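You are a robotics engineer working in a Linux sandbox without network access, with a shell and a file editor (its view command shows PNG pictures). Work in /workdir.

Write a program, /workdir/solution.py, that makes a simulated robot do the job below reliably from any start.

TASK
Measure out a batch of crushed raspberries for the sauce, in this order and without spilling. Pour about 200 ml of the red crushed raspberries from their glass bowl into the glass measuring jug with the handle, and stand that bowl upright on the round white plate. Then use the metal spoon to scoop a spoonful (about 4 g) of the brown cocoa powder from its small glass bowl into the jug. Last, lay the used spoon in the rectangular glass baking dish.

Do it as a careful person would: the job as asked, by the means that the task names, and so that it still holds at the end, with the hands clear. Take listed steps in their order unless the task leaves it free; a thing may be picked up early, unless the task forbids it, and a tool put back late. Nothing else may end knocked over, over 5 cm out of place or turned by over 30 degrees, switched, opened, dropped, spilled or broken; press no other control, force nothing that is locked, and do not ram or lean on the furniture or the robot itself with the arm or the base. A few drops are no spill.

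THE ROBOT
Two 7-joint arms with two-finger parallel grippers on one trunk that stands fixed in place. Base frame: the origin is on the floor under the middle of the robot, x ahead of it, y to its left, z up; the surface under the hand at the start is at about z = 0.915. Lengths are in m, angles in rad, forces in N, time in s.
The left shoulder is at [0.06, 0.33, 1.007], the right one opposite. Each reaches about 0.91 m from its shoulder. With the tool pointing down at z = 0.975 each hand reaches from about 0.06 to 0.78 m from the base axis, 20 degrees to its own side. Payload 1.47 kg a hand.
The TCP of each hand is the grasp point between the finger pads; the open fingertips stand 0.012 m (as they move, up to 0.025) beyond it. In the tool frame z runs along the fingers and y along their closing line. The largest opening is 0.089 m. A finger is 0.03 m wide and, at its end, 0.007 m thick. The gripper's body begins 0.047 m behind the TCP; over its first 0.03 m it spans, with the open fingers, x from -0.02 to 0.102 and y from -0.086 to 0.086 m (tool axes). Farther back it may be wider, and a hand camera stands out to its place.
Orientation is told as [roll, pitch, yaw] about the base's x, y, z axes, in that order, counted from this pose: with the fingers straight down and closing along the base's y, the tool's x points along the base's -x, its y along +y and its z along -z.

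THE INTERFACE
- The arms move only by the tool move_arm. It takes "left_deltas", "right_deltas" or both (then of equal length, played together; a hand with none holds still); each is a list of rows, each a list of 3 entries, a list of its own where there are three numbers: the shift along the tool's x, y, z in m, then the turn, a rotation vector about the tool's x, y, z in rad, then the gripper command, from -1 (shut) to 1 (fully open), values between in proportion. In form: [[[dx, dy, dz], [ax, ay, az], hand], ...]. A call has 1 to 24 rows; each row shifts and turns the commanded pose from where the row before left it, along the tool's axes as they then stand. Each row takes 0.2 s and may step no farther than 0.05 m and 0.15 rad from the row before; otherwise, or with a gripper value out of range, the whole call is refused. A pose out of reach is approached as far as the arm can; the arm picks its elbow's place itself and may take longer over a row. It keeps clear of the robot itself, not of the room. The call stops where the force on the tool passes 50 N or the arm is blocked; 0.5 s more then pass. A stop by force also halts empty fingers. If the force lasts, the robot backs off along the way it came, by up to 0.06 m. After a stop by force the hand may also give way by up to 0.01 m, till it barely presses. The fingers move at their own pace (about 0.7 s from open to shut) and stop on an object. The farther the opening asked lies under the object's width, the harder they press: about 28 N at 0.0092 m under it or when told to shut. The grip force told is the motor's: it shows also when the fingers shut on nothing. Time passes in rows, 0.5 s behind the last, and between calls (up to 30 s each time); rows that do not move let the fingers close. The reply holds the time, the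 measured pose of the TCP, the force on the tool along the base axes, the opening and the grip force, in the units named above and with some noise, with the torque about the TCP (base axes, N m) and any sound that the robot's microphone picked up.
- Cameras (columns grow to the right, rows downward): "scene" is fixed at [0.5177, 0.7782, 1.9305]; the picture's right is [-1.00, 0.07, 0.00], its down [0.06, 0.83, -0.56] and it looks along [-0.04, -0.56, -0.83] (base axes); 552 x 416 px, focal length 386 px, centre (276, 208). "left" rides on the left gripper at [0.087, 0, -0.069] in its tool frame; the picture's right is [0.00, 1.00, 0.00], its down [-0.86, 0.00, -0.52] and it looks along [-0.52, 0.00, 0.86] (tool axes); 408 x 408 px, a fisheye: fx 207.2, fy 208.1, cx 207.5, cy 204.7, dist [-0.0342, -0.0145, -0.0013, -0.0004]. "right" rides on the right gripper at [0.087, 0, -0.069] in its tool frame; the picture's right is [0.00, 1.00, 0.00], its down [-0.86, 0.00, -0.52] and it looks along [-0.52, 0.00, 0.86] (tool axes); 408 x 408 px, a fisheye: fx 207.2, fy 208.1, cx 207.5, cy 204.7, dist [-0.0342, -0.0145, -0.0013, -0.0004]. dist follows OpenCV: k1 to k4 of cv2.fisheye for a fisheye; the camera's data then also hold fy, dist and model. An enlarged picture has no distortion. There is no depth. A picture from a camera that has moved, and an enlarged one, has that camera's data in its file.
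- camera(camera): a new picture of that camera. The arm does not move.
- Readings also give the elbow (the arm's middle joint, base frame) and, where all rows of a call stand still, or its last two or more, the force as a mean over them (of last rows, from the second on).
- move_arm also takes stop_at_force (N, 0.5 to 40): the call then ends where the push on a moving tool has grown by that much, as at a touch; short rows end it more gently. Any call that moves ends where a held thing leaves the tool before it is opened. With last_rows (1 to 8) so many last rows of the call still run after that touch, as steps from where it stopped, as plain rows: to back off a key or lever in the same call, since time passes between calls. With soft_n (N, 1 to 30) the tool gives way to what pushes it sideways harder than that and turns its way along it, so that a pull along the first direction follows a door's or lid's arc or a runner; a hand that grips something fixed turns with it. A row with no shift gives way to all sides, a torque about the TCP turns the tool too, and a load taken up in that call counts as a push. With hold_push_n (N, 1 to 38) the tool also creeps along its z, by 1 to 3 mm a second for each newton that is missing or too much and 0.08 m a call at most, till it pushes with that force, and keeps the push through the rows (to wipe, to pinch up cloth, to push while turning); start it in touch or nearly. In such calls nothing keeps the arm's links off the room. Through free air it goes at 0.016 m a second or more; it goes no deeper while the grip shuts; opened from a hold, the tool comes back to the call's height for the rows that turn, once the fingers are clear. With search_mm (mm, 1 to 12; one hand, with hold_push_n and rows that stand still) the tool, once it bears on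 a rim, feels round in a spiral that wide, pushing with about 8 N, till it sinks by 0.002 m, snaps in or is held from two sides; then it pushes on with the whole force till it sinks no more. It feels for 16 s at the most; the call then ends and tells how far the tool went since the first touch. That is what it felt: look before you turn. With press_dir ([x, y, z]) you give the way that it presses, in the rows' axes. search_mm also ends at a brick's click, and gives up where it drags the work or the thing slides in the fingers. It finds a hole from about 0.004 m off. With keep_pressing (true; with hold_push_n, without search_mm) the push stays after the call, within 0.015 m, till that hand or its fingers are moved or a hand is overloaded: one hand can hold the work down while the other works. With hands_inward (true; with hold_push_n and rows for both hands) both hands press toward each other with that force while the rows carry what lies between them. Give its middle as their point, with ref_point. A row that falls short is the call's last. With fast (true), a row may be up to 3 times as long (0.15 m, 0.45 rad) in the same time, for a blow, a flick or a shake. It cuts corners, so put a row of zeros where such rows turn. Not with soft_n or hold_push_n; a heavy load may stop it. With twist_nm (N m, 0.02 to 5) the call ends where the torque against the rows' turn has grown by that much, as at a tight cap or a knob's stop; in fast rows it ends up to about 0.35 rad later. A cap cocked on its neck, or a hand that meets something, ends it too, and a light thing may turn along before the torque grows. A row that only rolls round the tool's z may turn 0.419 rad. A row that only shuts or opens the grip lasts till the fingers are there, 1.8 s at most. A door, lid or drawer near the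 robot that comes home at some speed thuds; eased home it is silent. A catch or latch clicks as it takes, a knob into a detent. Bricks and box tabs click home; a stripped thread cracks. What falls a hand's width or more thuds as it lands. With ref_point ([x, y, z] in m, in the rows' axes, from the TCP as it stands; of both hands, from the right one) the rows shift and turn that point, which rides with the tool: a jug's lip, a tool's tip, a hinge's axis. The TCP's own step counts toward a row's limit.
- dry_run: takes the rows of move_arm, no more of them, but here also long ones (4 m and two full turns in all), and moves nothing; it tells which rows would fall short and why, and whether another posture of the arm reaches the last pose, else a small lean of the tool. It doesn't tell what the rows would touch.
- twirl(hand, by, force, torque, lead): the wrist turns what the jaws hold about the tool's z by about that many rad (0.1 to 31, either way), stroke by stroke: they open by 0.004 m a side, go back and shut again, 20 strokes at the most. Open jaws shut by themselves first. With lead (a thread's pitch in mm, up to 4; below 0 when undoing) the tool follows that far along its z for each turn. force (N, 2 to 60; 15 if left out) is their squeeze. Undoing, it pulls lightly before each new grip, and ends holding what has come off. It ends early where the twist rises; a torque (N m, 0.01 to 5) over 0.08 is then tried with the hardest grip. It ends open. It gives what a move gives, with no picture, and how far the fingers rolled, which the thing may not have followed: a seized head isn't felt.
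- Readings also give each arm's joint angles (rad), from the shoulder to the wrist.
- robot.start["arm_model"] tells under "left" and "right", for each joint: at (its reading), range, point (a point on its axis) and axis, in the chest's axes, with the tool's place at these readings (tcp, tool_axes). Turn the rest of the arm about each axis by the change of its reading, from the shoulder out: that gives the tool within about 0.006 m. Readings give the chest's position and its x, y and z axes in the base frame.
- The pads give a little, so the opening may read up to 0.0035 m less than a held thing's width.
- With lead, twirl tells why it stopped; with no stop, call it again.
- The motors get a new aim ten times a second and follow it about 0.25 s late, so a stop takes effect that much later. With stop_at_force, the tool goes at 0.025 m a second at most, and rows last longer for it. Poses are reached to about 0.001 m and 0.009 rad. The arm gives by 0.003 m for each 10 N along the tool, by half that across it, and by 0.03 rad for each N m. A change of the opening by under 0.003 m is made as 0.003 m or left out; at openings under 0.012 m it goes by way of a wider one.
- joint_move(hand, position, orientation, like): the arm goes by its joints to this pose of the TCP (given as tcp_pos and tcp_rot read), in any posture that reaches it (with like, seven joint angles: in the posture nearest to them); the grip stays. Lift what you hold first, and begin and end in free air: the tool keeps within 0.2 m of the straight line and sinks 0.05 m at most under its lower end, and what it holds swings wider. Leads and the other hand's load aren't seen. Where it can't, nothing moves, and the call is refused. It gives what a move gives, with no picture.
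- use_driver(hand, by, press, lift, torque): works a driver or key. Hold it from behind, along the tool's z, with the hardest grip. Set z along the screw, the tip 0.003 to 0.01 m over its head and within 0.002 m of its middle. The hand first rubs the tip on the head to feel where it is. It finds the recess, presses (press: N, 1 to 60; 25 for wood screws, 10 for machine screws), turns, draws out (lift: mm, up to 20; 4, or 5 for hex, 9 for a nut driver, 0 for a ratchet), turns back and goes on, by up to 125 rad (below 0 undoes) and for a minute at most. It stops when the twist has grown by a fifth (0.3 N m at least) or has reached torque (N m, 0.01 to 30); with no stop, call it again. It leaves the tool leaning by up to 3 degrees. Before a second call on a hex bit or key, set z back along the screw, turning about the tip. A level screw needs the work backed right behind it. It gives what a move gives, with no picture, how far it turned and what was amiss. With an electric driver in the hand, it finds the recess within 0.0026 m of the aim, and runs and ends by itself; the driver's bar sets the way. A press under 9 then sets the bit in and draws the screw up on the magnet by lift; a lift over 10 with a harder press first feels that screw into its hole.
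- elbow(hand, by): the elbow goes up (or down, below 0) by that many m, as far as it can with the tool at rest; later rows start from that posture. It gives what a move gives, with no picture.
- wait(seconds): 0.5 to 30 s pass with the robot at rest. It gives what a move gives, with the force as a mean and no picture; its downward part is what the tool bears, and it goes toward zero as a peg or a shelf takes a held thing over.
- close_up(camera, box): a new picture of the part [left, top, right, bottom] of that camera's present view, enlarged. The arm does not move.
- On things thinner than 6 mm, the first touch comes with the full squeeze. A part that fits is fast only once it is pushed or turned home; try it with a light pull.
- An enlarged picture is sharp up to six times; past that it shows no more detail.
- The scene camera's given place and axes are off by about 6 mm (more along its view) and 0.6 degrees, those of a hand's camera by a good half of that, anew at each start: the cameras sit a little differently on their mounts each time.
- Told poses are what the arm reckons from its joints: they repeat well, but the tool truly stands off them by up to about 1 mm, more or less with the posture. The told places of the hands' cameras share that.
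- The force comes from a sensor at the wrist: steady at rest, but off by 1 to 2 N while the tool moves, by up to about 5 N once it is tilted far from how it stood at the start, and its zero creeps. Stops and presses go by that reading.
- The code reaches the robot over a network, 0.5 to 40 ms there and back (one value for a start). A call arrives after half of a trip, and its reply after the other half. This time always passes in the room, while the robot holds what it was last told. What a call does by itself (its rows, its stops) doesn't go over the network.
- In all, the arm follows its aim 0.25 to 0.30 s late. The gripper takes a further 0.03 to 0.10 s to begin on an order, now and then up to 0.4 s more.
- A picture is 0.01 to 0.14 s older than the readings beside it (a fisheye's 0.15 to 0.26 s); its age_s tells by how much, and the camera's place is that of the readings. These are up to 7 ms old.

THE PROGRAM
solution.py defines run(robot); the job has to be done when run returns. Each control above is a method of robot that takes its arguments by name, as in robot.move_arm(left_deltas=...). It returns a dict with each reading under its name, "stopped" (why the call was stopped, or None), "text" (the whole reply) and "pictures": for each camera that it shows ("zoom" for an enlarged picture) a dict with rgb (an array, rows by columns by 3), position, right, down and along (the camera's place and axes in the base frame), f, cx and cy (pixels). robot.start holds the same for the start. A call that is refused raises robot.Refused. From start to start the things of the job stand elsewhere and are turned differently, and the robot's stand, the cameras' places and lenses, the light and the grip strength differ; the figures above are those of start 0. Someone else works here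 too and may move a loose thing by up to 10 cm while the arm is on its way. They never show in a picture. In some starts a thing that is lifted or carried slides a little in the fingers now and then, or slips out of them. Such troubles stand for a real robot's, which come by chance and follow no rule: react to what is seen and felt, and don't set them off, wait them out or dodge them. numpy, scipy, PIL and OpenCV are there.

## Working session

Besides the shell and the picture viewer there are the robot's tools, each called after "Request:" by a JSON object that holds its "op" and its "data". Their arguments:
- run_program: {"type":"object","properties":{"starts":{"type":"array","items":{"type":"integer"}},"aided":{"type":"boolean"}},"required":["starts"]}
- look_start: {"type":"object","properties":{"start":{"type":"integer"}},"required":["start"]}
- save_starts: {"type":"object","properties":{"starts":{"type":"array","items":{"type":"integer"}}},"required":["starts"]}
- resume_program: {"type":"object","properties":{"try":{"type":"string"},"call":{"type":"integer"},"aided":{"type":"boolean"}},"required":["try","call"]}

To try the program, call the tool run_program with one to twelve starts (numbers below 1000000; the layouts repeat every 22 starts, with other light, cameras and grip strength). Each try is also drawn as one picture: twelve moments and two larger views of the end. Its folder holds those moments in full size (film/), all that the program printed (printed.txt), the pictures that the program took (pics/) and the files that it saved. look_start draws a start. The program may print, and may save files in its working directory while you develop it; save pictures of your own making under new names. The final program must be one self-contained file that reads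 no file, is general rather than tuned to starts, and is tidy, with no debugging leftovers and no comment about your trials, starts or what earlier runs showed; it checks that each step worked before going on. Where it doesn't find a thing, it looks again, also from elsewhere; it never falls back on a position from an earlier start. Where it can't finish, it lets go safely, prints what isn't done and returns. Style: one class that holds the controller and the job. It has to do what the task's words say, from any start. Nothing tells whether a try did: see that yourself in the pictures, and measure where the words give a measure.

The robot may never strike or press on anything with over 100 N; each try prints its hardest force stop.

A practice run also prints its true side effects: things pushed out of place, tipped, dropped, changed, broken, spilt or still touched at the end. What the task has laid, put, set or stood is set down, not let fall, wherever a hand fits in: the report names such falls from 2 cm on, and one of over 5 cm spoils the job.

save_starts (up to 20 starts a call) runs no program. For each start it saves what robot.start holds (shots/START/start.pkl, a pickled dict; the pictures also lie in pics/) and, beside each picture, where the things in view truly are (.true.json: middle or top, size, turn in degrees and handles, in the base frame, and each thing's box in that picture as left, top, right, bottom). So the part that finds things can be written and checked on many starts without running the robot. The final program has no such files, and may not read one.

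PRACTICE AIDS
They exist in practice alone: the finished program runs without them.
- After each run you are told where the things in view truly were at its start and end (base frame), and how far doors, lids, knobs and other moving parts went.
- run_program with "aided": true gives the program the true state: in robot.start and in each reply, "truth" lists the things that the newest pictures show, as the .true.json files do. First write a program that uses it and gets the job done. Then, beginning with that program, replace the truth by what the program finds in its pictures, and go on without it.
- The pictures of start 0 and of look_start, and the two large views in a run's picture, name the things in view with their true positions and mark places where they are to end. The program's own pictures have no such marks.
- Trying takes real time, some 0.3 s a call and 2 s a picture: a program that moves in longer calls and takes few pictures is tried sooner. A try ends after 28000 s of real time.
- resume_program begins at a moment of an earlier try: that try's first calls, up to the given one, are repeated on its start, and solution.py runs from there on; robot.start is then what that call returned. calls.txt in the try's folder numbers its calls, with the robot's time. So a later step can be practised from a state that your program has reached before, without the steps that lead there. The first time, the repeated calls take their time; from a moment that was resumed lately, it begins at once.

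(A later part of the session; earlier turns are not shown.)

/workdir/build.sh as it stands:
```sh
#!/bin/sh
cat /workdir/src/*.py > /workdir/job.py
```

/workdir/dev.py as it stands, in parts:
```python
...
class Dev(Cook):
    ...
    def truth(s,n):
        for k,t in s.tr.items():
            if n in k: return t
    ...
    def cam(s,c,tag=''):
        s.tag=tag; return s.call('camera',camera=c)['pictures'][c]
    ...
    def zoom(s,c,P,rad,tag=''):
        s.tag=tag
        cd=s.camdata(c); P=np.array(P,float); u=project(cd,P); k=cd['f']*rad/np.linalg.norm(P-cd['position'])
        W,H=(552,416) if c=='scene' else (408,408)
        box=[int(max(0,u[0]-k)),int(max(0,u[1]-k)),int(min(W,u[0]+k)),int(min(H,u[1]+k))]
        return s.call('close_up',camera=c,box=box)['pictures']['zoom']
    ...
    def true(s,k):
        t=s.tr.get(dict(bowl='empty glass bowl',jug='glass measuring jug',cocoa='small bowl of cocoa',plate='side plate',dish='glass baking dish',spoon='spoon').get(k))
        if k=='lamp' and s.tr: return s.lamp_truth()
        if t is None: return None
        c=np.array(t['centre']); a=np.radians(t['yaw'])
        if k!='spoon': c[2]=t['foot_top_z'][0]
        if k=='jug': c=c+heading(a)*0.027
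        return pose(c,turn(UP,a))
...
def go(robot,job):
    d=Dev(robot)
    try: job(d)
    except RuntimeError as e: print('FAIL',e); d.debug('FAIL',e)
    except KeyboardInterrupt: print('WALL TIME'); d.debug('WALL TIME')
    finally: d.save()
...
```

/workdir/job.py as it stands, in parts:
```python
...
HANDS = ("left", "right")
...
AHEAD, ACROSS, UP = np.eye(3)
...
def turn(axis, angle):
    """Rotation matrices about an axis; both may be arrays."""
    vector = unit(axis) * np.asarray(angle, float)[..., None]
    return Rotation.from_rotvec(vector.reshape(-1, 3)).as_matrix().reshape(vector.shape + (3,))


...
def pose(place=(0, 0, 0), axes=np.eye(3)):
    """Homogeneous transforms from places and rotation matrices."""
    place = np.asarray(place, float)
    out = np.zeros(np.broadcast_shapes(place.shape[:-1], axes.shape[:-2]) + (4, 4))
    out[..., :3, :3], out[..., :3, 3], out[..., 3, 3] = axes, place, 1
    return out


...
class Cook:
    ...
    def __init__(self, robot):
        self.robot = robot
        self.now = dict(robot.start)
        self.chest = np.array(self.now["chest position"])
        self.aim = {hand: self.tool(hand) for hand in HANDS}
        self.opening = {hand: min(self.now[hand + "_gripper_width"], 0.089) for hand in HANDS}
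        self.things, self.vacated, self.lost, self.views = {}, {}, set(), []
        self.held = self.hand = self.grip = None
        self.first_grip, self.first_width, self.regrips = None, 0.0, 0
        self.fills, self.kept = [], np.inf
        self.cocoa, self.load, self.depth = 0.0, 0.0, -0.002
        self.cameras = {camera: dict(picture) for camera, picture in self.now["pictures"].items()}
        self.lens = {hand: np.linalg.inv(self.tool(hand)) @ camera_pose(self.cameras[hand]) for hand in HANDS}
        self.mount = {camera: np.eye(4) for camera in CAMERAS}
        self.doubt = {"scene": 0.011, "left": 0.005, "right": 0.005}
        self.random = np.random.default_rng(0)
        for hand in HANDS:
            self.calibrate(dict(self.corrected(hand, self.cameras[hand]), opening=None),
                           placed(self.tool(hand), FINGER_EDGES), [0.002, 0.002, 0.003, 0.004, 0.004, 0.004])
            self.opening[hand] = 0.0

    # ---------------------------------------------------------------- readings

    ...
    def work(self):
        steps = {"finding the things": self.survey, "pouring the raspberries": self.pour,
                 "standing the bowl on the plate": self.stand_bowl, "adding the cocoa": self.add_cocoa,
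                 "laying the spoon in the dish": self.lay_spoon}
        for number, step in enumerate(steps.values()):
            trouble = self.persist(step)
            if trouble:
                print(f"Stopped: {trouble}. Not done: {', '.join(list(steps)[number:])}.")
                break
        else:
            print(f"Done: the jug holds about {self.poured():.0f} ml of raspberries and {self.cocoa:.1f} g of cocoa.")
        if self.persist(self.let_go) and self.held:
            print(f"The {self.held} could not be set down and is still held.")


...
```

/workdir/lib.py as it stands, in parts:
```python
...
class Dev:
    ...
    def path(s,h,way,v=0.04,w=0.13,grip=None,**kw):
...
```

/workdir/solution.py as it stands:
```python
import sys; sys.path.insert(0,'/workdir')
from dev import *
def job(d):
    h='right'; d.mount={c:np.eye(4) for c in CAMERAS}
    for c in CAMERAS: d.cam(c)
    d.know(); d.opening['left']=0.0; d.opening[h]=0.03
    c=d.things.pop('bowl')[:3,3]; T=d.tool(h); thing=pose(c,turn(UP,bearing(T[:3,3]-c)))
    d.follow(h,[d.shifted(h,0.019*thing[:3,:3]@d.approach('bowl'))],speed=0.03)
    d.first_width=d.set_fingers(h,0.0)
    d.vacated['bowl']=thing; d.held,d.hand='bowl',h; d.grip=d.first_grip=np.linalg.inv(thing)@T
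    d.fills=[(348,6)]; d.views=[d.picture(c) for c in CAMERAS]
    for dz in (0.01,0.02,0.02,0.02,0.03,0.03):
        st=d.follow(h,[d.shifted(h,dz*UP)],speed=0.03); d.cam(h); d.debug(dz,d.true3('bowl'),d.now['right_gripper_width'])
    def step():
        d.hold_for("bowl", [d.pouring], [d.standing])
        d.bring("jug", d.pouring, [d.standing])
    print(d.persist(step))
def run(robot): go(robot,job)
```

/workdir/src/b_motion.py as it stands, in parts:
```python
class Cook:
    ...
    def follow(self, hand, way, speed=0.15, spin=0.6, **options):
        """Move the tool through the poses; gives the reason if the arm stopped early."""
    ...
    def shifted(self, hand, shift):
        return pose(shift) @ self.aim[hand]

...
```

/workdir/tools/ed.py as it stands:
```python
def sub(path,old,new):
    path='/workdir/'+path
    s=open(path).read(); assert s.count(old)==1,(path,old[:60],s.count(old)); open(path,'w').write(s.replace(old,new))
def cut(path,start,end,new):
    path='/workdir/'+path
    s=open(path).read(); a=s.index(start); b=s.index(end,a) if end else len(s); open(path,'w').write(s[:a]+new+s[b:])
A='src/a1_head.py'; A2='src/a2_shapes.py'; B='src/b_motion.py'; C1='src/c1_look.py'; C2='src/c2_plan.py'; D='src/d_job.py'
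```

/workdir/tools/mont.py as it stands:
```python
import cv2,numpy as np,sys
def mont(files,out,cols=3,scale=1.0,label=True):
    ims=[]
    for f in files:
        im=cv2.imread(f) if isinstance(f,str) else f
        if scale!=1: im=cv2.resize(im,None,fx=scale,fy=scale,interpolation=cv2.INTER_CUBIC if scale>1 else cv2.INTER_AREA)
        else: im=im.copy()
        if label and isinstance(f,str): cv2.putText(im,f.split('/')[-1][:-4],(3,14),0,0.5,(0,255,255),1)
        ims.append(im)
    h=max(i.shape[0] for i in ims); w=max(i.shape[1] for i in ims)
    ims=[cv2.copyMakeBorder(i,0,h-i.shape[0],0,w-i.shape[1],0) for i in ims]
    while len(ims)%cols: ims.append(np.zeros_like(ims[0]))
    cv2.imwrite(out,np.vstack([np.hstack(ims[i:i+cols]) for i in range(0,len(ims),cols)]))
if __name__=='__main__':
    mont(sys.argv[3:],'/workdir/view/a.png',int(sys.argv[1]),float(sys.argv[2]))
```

```bash
cd /workdir; sed -i 's/0.019\*thing/0.013*thing/' solution.py
```

```text
(no output)
```

Request:
{"op": "resume_program", "data": {"try": "040_start1023", "call": 63, "aided": true}}

```text
start 1023: the program ran to its end; ended at 81 s after 31 calls; force stops 0; side effects: spare bowl is still touched; picture: runs/046_start1023/film.png
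truly, at the start (base frame, m): empty glass bowl middle [0.582, 0.059, 0.955], turned -106.0 degrees; glass measuring jug middle [0.53, -0.177, 0.972], turned 90.0 degrees; side plate middle [0.905, -0.021, 0.925], turned 143.0 degrees; spoon middle [0.591, -0.357, 0.924], turned 173.0 degrees; small bowl of cocoa middle [0.689, -0.204, 0.94], turned -73.0 degrees; glass baking dish middle [0.588, 0.409, 0.941], turned 97.0 degrees
truly, at the end (base frame, m): empty glass bowl middle [0.473, -0.096, 1.099], turned -133.0 degrees; glass measuring jug middle [0.53, -0.177, 0.972], turned 90.0 degrees; side plate middle [0.905, -0.021, 0.925], turned 143.0 degrees; spoon middle [0.591, -0.357, 0.924], turned 173.0 degrees; small bowl of cocoa middle [0.689, -0.204, 0.94], turned -73.0 degrees; glass baking dish middle [0.588, 0.409, 0.941], turned 97.0 degrees
truly, parts that move: baking drawer slides from 0 (shut) to 390 (open) mm: 0 at the start, 0 to 0 on the way, 0 at the end
None
```

```bash
cd /workdir; cut -c1-190 runs/046_start1023/debug.txt
```

```text
[69] 0.01 err=[-5.6 -0.9 10.9] tilt est 0.0 true 1 0.0043
[70] 0.02 err=[-6.6  0.1  9.9] tilt est 0.0 true 1 0.0043
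[72] 0.02 err=[-5.6 -0.9  9.9] tilt est 0.0 true 1 0.0043
[73] 0.02 err=[-5.6  0.1  9.9] tilt est 0.0 true 1 0.0043
[75] 0.03 err=[-5.6  0.1  8.9] tilt est 0.0 true 1 0.0043
[76] 0.03 err=[-5.6  0.1  9.9] tilt est 0.0 true 1 0.0043
[76] STEP step wall 44
[76] bring jug
[76]   in hand bowl err=[-3.5  4.1  6.3] tilt est 0.8 true 1 turned [ 1. -0.  0.] slid [1. 4. 4.] w 0.0043
[80]   confirm jug False jug:[0, 0, 0]y0
[80]   examine jug 0.12 1.06 jug:[-2, 4, 0]y-3 shift 4.0
[80]   in hand bowl err=[-0.9  3.7  5.3] tilt est 1.2 true 1 turned [ 1. -1.  0.] slid [1. 4. 6.] w 0.0043
[80]   way 21
[80] END wall 65 cpu 2
```

```bash
cd /workdir; sed -i 's/0.013\*thing/0.0168*thing/' solution.py
```

```text
(no output)
```

Request:
{"op": "resume_program", "data": {"try": "040_start1023", "call": 63, "aided": true}}

```text
start 1023: the program ran to its end; ended at 127 s after 61 calls; force stops 0; side effects: spare bowl is still touched; picture: runs/047_start1023/film.png
truly, at the start (base frame, m): empty glass bowl middle [0.582, 0.059, 0.955], turned -106.0 degrees; glass measuring jug middle [0.53, -0.177, 0.972], turned 90.0 degrees; side plate middle [0.905, -0.021, 0.925], turned 143.0 degrees; spoon middle [0.591, -0.357, 0.924], turned 173.0 degrees; small bowl of cocoa middle [0.689, -0.204, 0.94], turned -73.0 degrees; glass baking dish middle [0.588, 0.409, 0.941], turned 97.0 degrees
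truly, at the end (base frame, m): empty glass bowl middle [0.489, -0.079, 1.098], turned -132.0 degrees; glass measuring jug middle [0.53, -0.177, 0.972], turned 90.0 degrees; side plate middle [0.905, -0.021, 0.925], turned 143.0 degrees; spoon middle [0.591, -0.357, 0.924], turned 173.0 degrees; small bowl of cocoa middle [0.689, -0.204, 0.94], turned -73.0 degrees; glass baking dish middle [0.588, 0.409, 0.941], turned 97.0 degrees; baking drawer middle [0.594, 0.225, 0.778], slid to 0.0 (shut 0.0, open 0.39)
truly, parts that move: baking drawer slides from 0 (shut) to 390 (open) mm: 0 at the start, 0 to 0 on the way, 0 at the end
None
```

```bash
cd /workdir; cut -c1-190 runs/047_start1023/debug.txt
```

```text
[69] 0.01 err=[-3.7  0.4 22.6] tilt est 0.0 true 4 0.0065
[70] 0.02 err=[-2.7 -0.6 25.6] tilt est 0.0 true 6 0.0071
[72] 0.02 err=[-2.7 -0.6 25.6] tilt est 0.0 true 7 0.0077
[73] 0.02 err=[-2.7 -0.6 26.6] tilt est 0.0 true 7 0.0077
[75] 0.03 err=[-2.7 -1.6 27.6] tilt est 0.0 true 8 0.0077
[76] 0.03 err=[-1.7 -0.6 28.6] tilt est 0.0 true 8 0.0081
[76] STEP step wall 45
[76] bring jug
[76]   in hand bowl err=[-3.6  3.6  6.9] tilt est 8.3 true 8 turned [1. 8. 0.] slid [ 3.  3. 10.] w 0.0081
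[76] TROUBLE RuntimeError('the bowl has slid in the fingers')
[76] RECOVER RuntimeError('the bowl has slid in the fingers')
[78] takers [(6.0, 'right', [-0.29, 0.0, -0.96], 1), (6.0, 'right', [-0.29, 0.0, -0.96], 1), (7.0, 'left', [-0.29, 0.0, -0.96], 1), (7.0, 'left', [-0.29, 0.0, -0.96], 1)] 0.6s
[78]   spots 25 [[0.648, 0.061, 0.915, 0.068], [0.615, 0.073, 0.915, 0.052], [0.66, 0.028, 0.915, 0.052], [0.678, 0.082, 0.915, 0.048]]
[78] bring None
[78]   in hand bowl err=[-3.4  3.6  6.9] tilt est 8.3 true 8 turned [1. 8. 0.] slid [ 3.  3. 10.] w 0.0081
[84]   in hand bowl err=[-3.  -0.2  4. ] tilt est 4.1 true 6 turned [-0. 12. -0.] slid [ 6.  1. 13.] w 0.0099
[84]   way 36
[84] put bowl [0.615 0.073 0.915] 180.0
[89]    STOP move_arm stopped in row 7 (right hand): the force on the tool changed by as much as was asked; the commanded pose now lies on the row's lin
[94]   confirm bowl True bowl:[3, 0, 0]
[102]   put done bowl:[3, 0, 0]
[102] takers [(6.0, 'right', [-0.29, 0.0, -0.96], 1), (6.1, 'right', [-0.29, 0.0, -0.96], 1), (6.9, 'left', [-0.29, 0.0, -0.96], 1), (7.0, 'left', [-0.29, 0.0, -0.96], 1)] 0.6s
[102] pick bowl right tool z [-0.29  0.   -0.96] x [ 0. -1.  0.] yaw 165.0
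[113]   confirm bowl True bowl:[2, -1, 0]
[114]   confirm bowl True bowl:[2, -2, 0]
[122]   picked bowl 0.0077 27.8 err=[ 0.  -0.7  4.5] tilt est 0.0 true 1
[122] bring jug
[122]   in hand bowl err=[ 1.2 -0.4  3.2] tilt est 1.0 true 1 turned [ 0. -1. -0.] slid [1. 1. 3.] w 0.0077
[127]   confirm jug False jug:[0, 0, 0]y0
[127]   examine jug 0.12 0.99 jug:[-4, 3, 0]y-1 shift 5.0
[127]   in hand bowl err=[0.1 0.8 4.4] tilt est 1.7 true 2 turned [-2. -1.  0.] slid [0. 2. 5.] w 0.0071
[127]   way 20
[127] END wall 211 cpu 6
```

Request:
{"op": "look_start", "data": {"start": 1033}}

```text
clock: 0.0
left_tcp_pos: [0.2983, 0.2881, 0.9572]
left_tcp_rot: [0.014, -0.122, 3.051]
left_force: [0.0, 0.0, -9.2]
left_torque: [-0.12, 1.57, 0.0]
left_gripper_width: 0.0913
left_gripper_force: 19.5
left_joint angles: [0.07, -0.712, 0.072, 2.651, 0.066, 1.323, 0.012]
left_elbow: [-0.0921, 0.3371, 1.2631]
right_tcp_pos: [0.3048, -0.2867, 0.9657]
right_tcp_rot: [-0.014, -0.098, -3.051]
right_force: [0.0, 0.0, 0.0]
right_torque: [0.0, 0.0, 0.0]
right_gripper_width: 0.0889
right_gripper_force: 0.0
right_joint angles: [0.068, -0.714, 0.073, 2.632, 0.066, 1.319, 0.012]
right_elbow: [-0.092, -0.337, 1.2629]
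chest position: [0.0003, -0.0001, 1.0069]
chest axes: [[1.0, 0.0, -0.0002], [0.0, 1.0, -0.0001], [0.0002, 0.0001, 1.0]]
pictures: runs/048_start1033/pics/000_scene.png, runs/048_start1033/pics/000_right.png, runs/048_start1033/pics/000_left.png
```

```bash
cd /workdir; python3 - <<'E'
import pickle,json
for n in (21,43,65,87,109):
    s=pickle.load(open(f'shots/{n}/start.pkl','rb'))
    print(n,{k:s[k] for k in s if k.startswith('left_')})
    if n==21:
        print({k:s[k] for k in s if k.startswith('right_')})
        for t in json.load(open(f'shots/{n}/pics/000_scene.true.json'))['things']: print('  ',t['name'],t.get('centre'),t.get('yaw'),t.get('tilt'),t.get('foot_top_z'),t.get('size'))
    else:
        for t in json.load(open(f'shots/{n}/pics/000_scene.true.json'))['things']:
            if 'baking dish' in t['name']: print('  ',t['name'],t.get('centre'),t.get('yaw'),t.get('tilt'),t.get('foot_top_z'))
E
```

```text
21 {'left_tcp_pos': [0.2982, 0.2879, 0.9571], 'left_tcp_rot': [0.014, -0.124, 3.052], 'left_force': [0.0, 0.0, -9.2], 'left_torque': [-0.12, 1.57, 0.0], 'left_gripper_width': 0.0912, 'left_gripper_force': 19.5, 'left_joint angles': [0.07, -0.71, 0.072, 2.651, 0.068, 1.323, 0.012], 'left_elbow': [-0.0911, 0.337, 1.263]}
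{'right_tcp_pos': [0.3049, -0.2867, 0.966], 'right_tcp_rot': [-0.014, -0.096, -3.051], 'right_force': [0.0, 0.0, 0.0], 'right_torque': [0.0, 0.0, 0.0], 'right_gripper_width': 0.0889, 'right_gripper_force': 0.1, 'right_joint angles': [0.068, -0.716, 0.072, 2.632, 0.066, 1.319, 0.01], 'right_elbow': [-0.093, -0.3371, 1.2621]}
   empty glass bowl [0.488, 0.064, 0.955] 7.0 0 [0.915, 0.994] [0.18, 0.175, 0.079]
   glass measuring jug [0.48, -0.177, 0.972] 90.0 0 [0.915, 1.03] [0.211, 0.152, 0.115]
   side plate [0.862, 0.098, 0.925] -97.0 0 [0.915, 0.935] [0.2, 0.197, 0.02]
   spoon [0.62, -0.535, 0.924] -82.0 0 [0.915, 0.933] [0.189, 0.039, 0.018]
   small bowl of cocoa [0.629, -0.229, 0.94] -87.0 0 [0.915, 0.966] [0.1, 0.098, 0.051]
   glass baking dish [0.395, 0.297, 1.07] 0.0 47 [0.903, 1.236] [0.39, 0.24, 0.052]
   bowl drawer [0.544, -0.305, 0.778] None None None None
43 {'left_tcp_pos': [0.2985, 0.288, 0.9573], 'left_tcp_rot': [0.013, -0.122, 3.051], 'left_force': [0.0, 0.0, -9.2], 'left_torque': [-0.12, 1.57, 0.0], 'left_gripper_width': 0.0911, 'left_gripper_force': 19.2, 'left_joint angles': [0.07, -0.712, 0.072, 2.651, 0.066, 1.323, 0.01], 'left_elbow': [-0.0921, 0.3369, 1.263]}
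   glass baking dish [0.395, 0.297, 1.07] 0.0 47 [0.903, 1.236]
65 {'left_tcp_pos': [0.2985, 0.2884, 0.9572], 'left_tcp_rot': [0.016, -0.124, 3.053], 'left_force': [0.0, 0.0, -9.2], 'left_torque': [-0.12, 1.57, 0.0], 'left_gripper_width': 0.0914, 'left_gripper_force': 19.9, 'left_joint angles': [0.07, -0.71, 0.07, 2.649, 0.066, 1.323, 0.01], 'left_elbow': [-0.091, 0.337, 1.2631]}
   glass baking dish [0.395, 0.297, 1.07] 0.0 47 [0.903, 1.236]
87 {'left_tcp_pos': [0.2984, 0.2877, 0.9572], 'left_tcp_rot': [0.012, -0.12, 3.051], 'left_force': [0.0, 0.0, -9.2], 'left_torque': [-0.12, 1.57, 0.0], 'left_gripper_width': 0.0913, 'left_gripper_force': 20.0, 'left_joint angles': [0.068, -0.714, 0.073, 2.653, 0.066, 1.321, 0.012], 'left_elbow': [-0.0919, 0.337, 1.263]}
   glass baking dish [0.395, 0.297, 1.07] 0.0 47 [0.903, 1.236]
109 {'left_tcp_pos': [0.2983, 0.2879, 0.9571], 'left_tcp_rot': [0.014, -0.124, 3.052], 'left_force': [0.0, -0.1, -9.2], 'left_torque': [-0.12, 1.55, 0.0], 'left_gripper_width': 0.0913, 'left_gripper_force': 18.0, 'left_joint angles': [0.068, -0.71, 0.072, 2.651, 0.066, 1.323, 0.012], 'left_elbow': [-0.0909, 0.337, 1.263]}
   glass baking dish [0.395, 0.297, 1.07] 0.0 47 [0.903, 1.236]
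```

```bash
cd /workdir; python3 tools/mont.py 3 1.0 runs/048_start1033/pics/000_scene.png runs/048_start1033/pics/000_left.png runs/048_start1033/pics/000_right.png; python3 - <<'E'
import cv2
im=cv2.imread('/workdir/shots/21/pics/000_scene.png')
print(im.shape)
cv2.imwrite('/workdir/view/b.png',cv2.resize(im[130:330,90:330],None,fx=4,fy=4,interpolation=cv2.INTER_CUBIC))
E
```

```text
(416, 552, 3)
```

View /workdir/view/a.png

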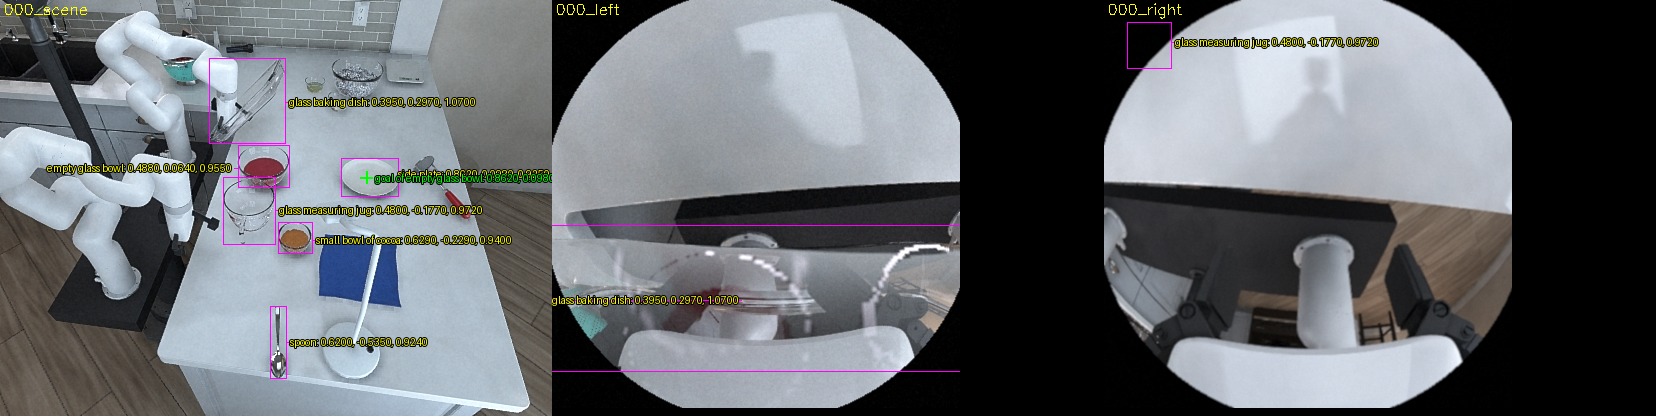

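```bash
cd /workdir; cat > solution.py <<'E'
import sys; sys.path.insert(0,'/workdir')
from dev import *
def job(d):
    h='left'; d.opening[h]=0.089
    def show(tag):
        d.cam('scene'); t=d.truth('baking dish')
        print(tag,d.now['clock'],d.now['left_tcp_pos'],d.now['left_tcp_rot'],d.now['left_force'],d.now['left_torque'],d.now['left_gripper_width'],d.now['left_gripper_force'],t['centre'],t['tilt'],t['yaw'],t['foot_top_z'])
    show('start')
    d.zoom('scene',[0.35,0.29,1.02],0.2)
    T=d.aim[h]
    for k in range(1,7):
        a=np.radians(47)*k/6
        st=d.follow(h,[pose(T[:3,3]+[0.09*k/6,0.02*k/6,0.02*min(k,2)/2],turn(ACROSS,a)@T[:3,:3])],speed=0.04,spin=0.2); show(k)
        if st: print(st)
    print(d.follow(h,[d.shifted(h,-0.06*UP)],speed=0.02,stop_at_force=12)); show('down')
    d.zoom('scene',[0.45,0.29,0.98],0.2)
    for k in range(4):
        print(d.follow(h,[d.shifted(h,-0.012*d.aim[h][:3,2])],speed=0.02)); show('out')
    d.zoom('scene',[0.45,0.29,0.98],0.2)
def run(robot): go(robot,job)
E
```

```text
(no output)
```

Request:
{"op": "run_program", "data": {"starts": [21], "aided": true}}

```text
start 21: the program ran to its end; ended at 18 s after 26 calls; force stops 0; side effects: glass dish was pushed out of place; glass dish is still touched; picture: runs/049_start21/film.png
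truly, at the start (base frame, m): empty glass bowl middle [0.488, 0.064, 0.955], turned 7.0 degrees; glass measuring jug middle [0.48, -0.177, 0.972], turned 90.0 degrees; side plate middle [0.862, 0.098, 0.925], turned -97.0 degrees; spoon middle [0.62, -0.535, 0.924], turned -82.0 degrees; small bowl of cocoa middle [0.629, -0.229, 0.94], turned -87.0 degrees; glass baking dish middle [0.395, 0.297, 1.07], turned 0.0 degrees; bowl drawer middle [0.544, -0.305, 0.778], slid to 0.0 (shut 0.0, open 0.39)
truly, at the end (base frame, m): empty glass bowl middle [0.488, 0.064, 0.955], turned 7.0 degrees; glass measuring jug middle [0.48, -0.177, 0.972], turned 90.0 degrees; side plate middle [0.862, 0.098, 0.925], turned -97.0 degrees; spoon middle [0.62, -0.535, 0.924], turned -82.0 degrees; small bowl of cocoa middle [0.629, -0.229, 0.94], turned -87.0 degrees; glass baking dish middle [0.575, 0.317, 0.986], turned 0.0 degrees; bowl drawer middle [0.544, -0.305, 0.778], slid to 0.0 (shut 0.0, open 0.39); small bowl of pectin middle [0.74, 0.552, 0.945], turned 90.0 degrees; small bowl of lemon juice middle [0.627, 0.698, 0.94], turned 90.0 degrees
truly, parts that move: bowl drawer slides from 0 (shut) to 390 (open) mm: 0 at the start, 0 to 0 on the way, 0 at the end
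start 0.0 [0.2982, 0.2879, 0.9571] [0.014, -0.124, 3.052] [0.0, 0.0, -9.2] [-0.12, 1.57, 0.0] 0.0912 19.5 [0.393, 0.297, 1.057] 45 0.0 [0.895, 1.219]
1 1.8 [0.3112, 0.2913, 0.9604] [0.038, -0.321, 3.048] [0.8, 0.0, -9.7] [-0.12, 1.99, 0.01] 0.0912 0.2 [0.428, 0.301, 1.051] 36 0.0 [0.909, 1.194]
2 4.2 [0.3275, 0.294, 0.9768] [0.039, -0.403, 3.049] [0.5, -0.1, -15.3] [-0.11, 2.03, -0.03] 0.0912 0.0 [0.452, 0.303, 1.058] 31 0.0 [0.929, 1.188]
3 5.6 [0.3427, 0.2974, 0.9774] [0.052, -0.539, 3.042] [0.5, 0.2, -14.4] [-0.15, 2.08, 0.01] 0.0912 0.1 [0.477, 0.307, 1.041] 23 0.0 [0.933, 1.149]
4 7.0 [0.3579, 0.301, 0.9777] [0.075, -0.674, 3.03] [0.8, 0.7, -15.0] [-0.2, 2.24, 0.07] 0.0912 0.0 [0.499, 0.31, 1.023] 16 0.0 [0.938, 1.107]
5 8.4 [0.3726, 0.3044, 0.978] [0.094, -0.808, 3.017] [0.5, 0.2, -14.5] [-0.14, 2.22, 0.02] 0.0912 0.1 [0.519, 0.313, 1.003] 8 0.0 [0.944, 1.063]
6 9.8 [0.3878, 0.3078, 0.9784] [0.122, -0.941, 2.993] [0.0, 0.2, -14.8] [-0.13, 2.23, 0.02] 0.0912 0.1 [0.536, 0.317, 0.984] 5 0.0 [0.947, 1.021]
stopped in row 10 (left hand): the force on the tool changed by as much as was asked; the commanded pose now lies on the row's line, as far along as the tool got
down 12.2 [0.3875, 0.3082, 0.953] [0.118, -0.92, 2.998] [0.2, 0.3, -12.2] [-0.13, 2.0, 0.04] 0.0912 0.1 [0.535, 0.317, 0.962] 5 0.0 [0.924, 0.999]
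None
out 13.4 [0.3978, 0.3078, 0.9592] [0.119, -0.941, 2.999] [0.5, 0.2, -15.3] [-0.14, 2.29, 0.03] 0.0912 0.0 [0.546, 0.317, 0.965] 4 0.0 [0.928, 1.002]
None
out 15.4 [0.4076, 0.3081, 0.9651] [0.117, -0.939, 2.998] [0.5, 0.3, -15.3] [-0.14, 2.3, 0.04] 0.0912 0.1 [0.556, 0.317, 0.971] 4 0.0 [0.935, 1.008]
None
out 16.6 [0.417, 0.3081, 0.9726] [0.117, -0.939, 2.998] [0.7, 0.3, -14.9] [-0.13, 2.29, 0.03] 0.0912 0.1 [0.565, 0.317, 0.979] 4 0.0 [0.942, 1.015]
None
out 17.8 [0.4268, 0.308, 0.9798] [0.117, -0.939, 2.998] [0.3, 0.3, -15.0] [-0.14, 2.25, 0.03] 0.0912 0.1 [0.575, 0.317, 0.986] 4 0.0 [0.949, 1.022]
```

```bash
cd /workdir; ls runs/049_start21/pics | grep zoom; python3 tools/mont.py 3 1.2 $(ls runs/049_start21/pics/*zoom*.png)
```

```text
002_zoom.json
002_zoom.png
017_zoom.json
017_zoom.png
026_zoom.json
026_zoom.png
```

View /workdir/view/a.png

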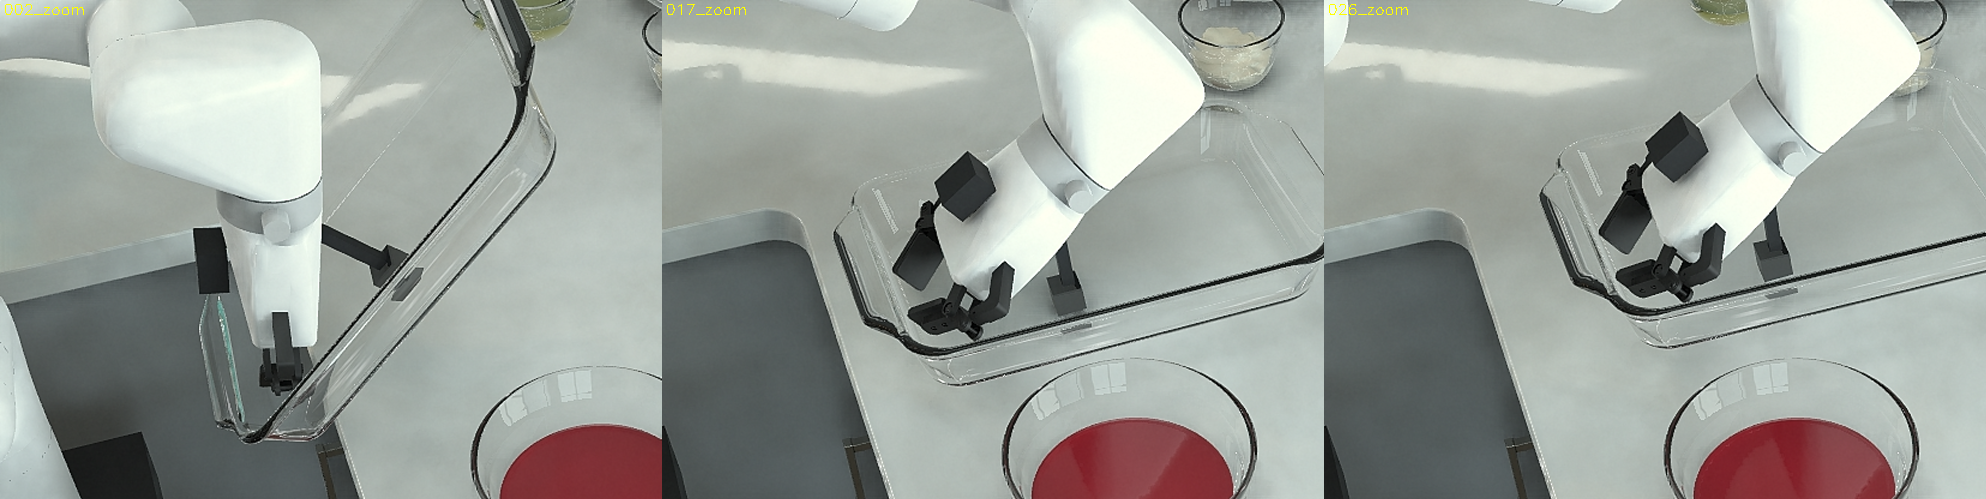

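```bash
cd /workdir; cat > solution.py <<'E'
import sys; sys.path.insert(0,'/workdir')
from dev import *
def job(d):
    h='left'; d.opening[h]=0.089
    def show(tag):
        d.cam('scene'); t=d.truth('baking dish')
        print(tag,d.now['left_tcp_pos'],d.now['left_force'],d.now['left_torque'],d.now['left_gripper_width'],t['centre'],t['tilt'],t['yaw'],t['foot_top_z'])
    T=d.aim[h]
    for k in range(1,7):
        a=np.radians(44)*k/6
        st=d.follow(h,[pose(T[:3,3]+[-0.025*k/6,0,0.02*min(k,2)/2],turn(ACROSS,a)@T[:3,:3])],speed=0.04,spin=0.2)
        if st: print(st)
    show('level')
    print(d.follow(h,[d.shifted(h,-0.06*UP)],speed=0.02,stop_at_force=12)); show('down')
def run(robot): go(robot,job)
E
```

```text
(no output)
```

Request:
{"op": "run_program", "data": {"starts": [21], "aided": true}}

```text
start 21: the program ran to its end; ended at 13 s after 9 calls; force stops 0; side effects: glass dish was pushed out of place; glass dish is still touched; picture: runs/050_start21/film.png
truly, at the start (base frame, m): empty glass bowl middle [0.488, 0.064, 0.955], turned 7.0 degrees; glass measuring jug middle [0.48, -0.177, 0.972], turned 90.0 degrees; side plate middle [0.862, 0.098, 0.925], turned -97.0 degrees; spoon middle [0.62, -0.535, 0.924], turned -82.0 degrees; small bowl of cocoa middle [0.629, -0.229, 0.94], turned -87.0 degrees; glass baking dish middle [0.395, 0.297, 1.07], turned 0.0 degrees; bowl drawer middle [0.544, -0.305, 0.778], slid to 0.0 (shut 0.0, open 0.39)
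truly, at the end (base frame, m): empty glass bowl middle [0.488, 0.064, 0.955], turned 7.0 degrees; glass measuring jug middle [0.48, -0.177, 0.972], turned 90.0 degrees; side plate middle [0.862, 0.098, 0.925], turned -97.0 degrees; spoon middle [0.62, -0.535, 0.924], turned -82.0 degrees; small bowl of cocoa middle [0.629, -0.229, 0.94], turned -87.0 degrees; glass baking dish middle [0.42, 0.297, 0.963], turned 0.0 degrees; bowl drawer middle [0.544, -0.305, 0.778], slid to 0.0 (shut 0.0, open 0.39)
truly, parts that move: bowl drawer slides from 0 (shut) to 390 (open) mm: 0 at the start, 0 to 0 on the way, 0 at the end
level [0.2738, 0.2869, 0.9777] [0.5, 0.1, -14.9] [-0.13, 2.28, 0.02] 0.0912 [0.421, 0.296, 0.991] 5 0.0 [0.947, 1.035]
stopped in row 10 (left hand): the force on the tool changed by as much as was asked; the commanded pose now lies on the row's line, as far along as the tool got
down [0.2722, 0.2874, 0.9482] [-0.3, 0.0, -12.9] [-0.15, 2.06, -0.01] 0.0912 [0.42, 0.297, 0.963] 6 0.0 [0.917, 1.01]
```

```bash
cd /workdir/tools; python3 - <<'E'
from ed import *
sub(D,'''        for number, step in enumerate(steps.values()):
''','''        for hand in HANDS:
            if self.now[hand + "_force"][2] < -5:
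                print(f"Stopped: something hangs on the {hand} hand and could fall. Not done: {', '.join(steps)}.")
                return
        for number, step in enumerate(steps.values()):
''')
E
cd ..; ./build.sh; cp job.py solution.py; python3 - <<'E'
import pickle,glob,numpy as np
for p in sorted(glob.glob('/workdir/shots/*/start.pkl')):
    s=pickle.load(open(p,'rb'))
    f=max(np.abs(s['left_force']).max(),np.abs(s['right_force']).max())
    if f>0.3: print(p,s['left_force'],s['right_force'])
E
cat runs/027_start199/solution.py; cat runs/027_start199/printed.txt | head; python3 -m pyflakes job.py; awk 'length>135' job.py | wc -l
```

```text
/workdir/shots/109/start.pkl [0.0, -0.1, -9.2] [0.0, 0.0, 0.0]
/workdir/shots/21/start.pkl [0.0, 0.0, -9.2] [0.0, 0.0, 0.0]
/workdir/shots/43/start.pkl [0.0, 0.0, -9.2] [0.0, 0.0, 0.0]
/workdir/shots/65/start.pkl [0.0, 0.0, -9.2] [0.0, 0.0, 0.0]
/workdir/shots/87/start.pkl [0.0, 0.0, -9.2] [0.0, 0.0, 0.0]
import sys; sys.path.insert(0,'/workdir')
from dev import *
def run(robot): go(robot,job)
POUR=True
def dump(d):
    ROUND['jug2']=(0.1,0.115); d.things['jug2']=J=d.things['jug']
    d.things['jug']=pose(d.vacated[0].mean(0)-0.02*UP)
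    direction,lip=POURS.T
    st=Stage(d.pouring_pose(direction[:,None],lip[:,None],np.array([0,18,36,54,70,85,100])),1.2*(np.pi-abs(lip))**2,('jug',),True)
    i=d.bring(None,lambda:st); d.carry(st.ways[i],spin=0.2,speed=0.08); d.call('wait',seconds=20)
def job(d):
    d.keep=lambda tag: tag[:1] in 'LNB' or tag=='ex_bowl'
    d.survey()
    d.debug(*[d.err(k) for k in d.things])
    d.hold_for("bowl",[d.pouring],[d.standing])
    if POUR:
        direction,lip=POURS[d.bring("jug",d.pouring,[d.standing])]
        other=HANDS[d.hand=='left']; J=d.things['jug'][:3,3]
        def pics(tag):
            d.tag=tag
            for c in (other,'scene'): d.enlarged(c,J+0.07*UP,0.12,0.0001)
        pics('L0')
        last=0; k=layout_of(d)%3
        for tilt in (30,46+k,(52,55,58)[k]):
            d.carry(d.pouring_pose(direction,lip,np.linspace(last,tilt,2+(tilt-last)//6)[1:]),spin=0.3 if tilt==30 else 0.1,speed=0.08); last=tilt
            if tilt>30: d.call('wait',seconds=6); pics(f'L{tilt}'); d.debug(tilt,d.true3('bowl'))
        d.carry(d.pouring_pose(direction,lip,np.linspace(last,0,8)[1:]),spin=0.4,speed=0.1); d.look_in_hand()
    J=d.things['jug']; dump(d)
    if POUR:
        d.things['jug']=J; d.things.pop('jug2'); d.park(d.hand); J=J[:3,3]; pics('Lend')
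        for a,el in ((0,85),(-150,55),(-30,55),(90,55)):
            e=np.radians(el)
            if d.eye(other,J+0.05*UP+0.3*(np.cos(e)*heading(np.radians(a))+np.sin(e)*UP),J+0.06*UP) is not None:
                d.tag='N'; d.enlarged(other,J+0.07*UP,0.12,0.0001)
1
python3.13: No module named pyflakes
```

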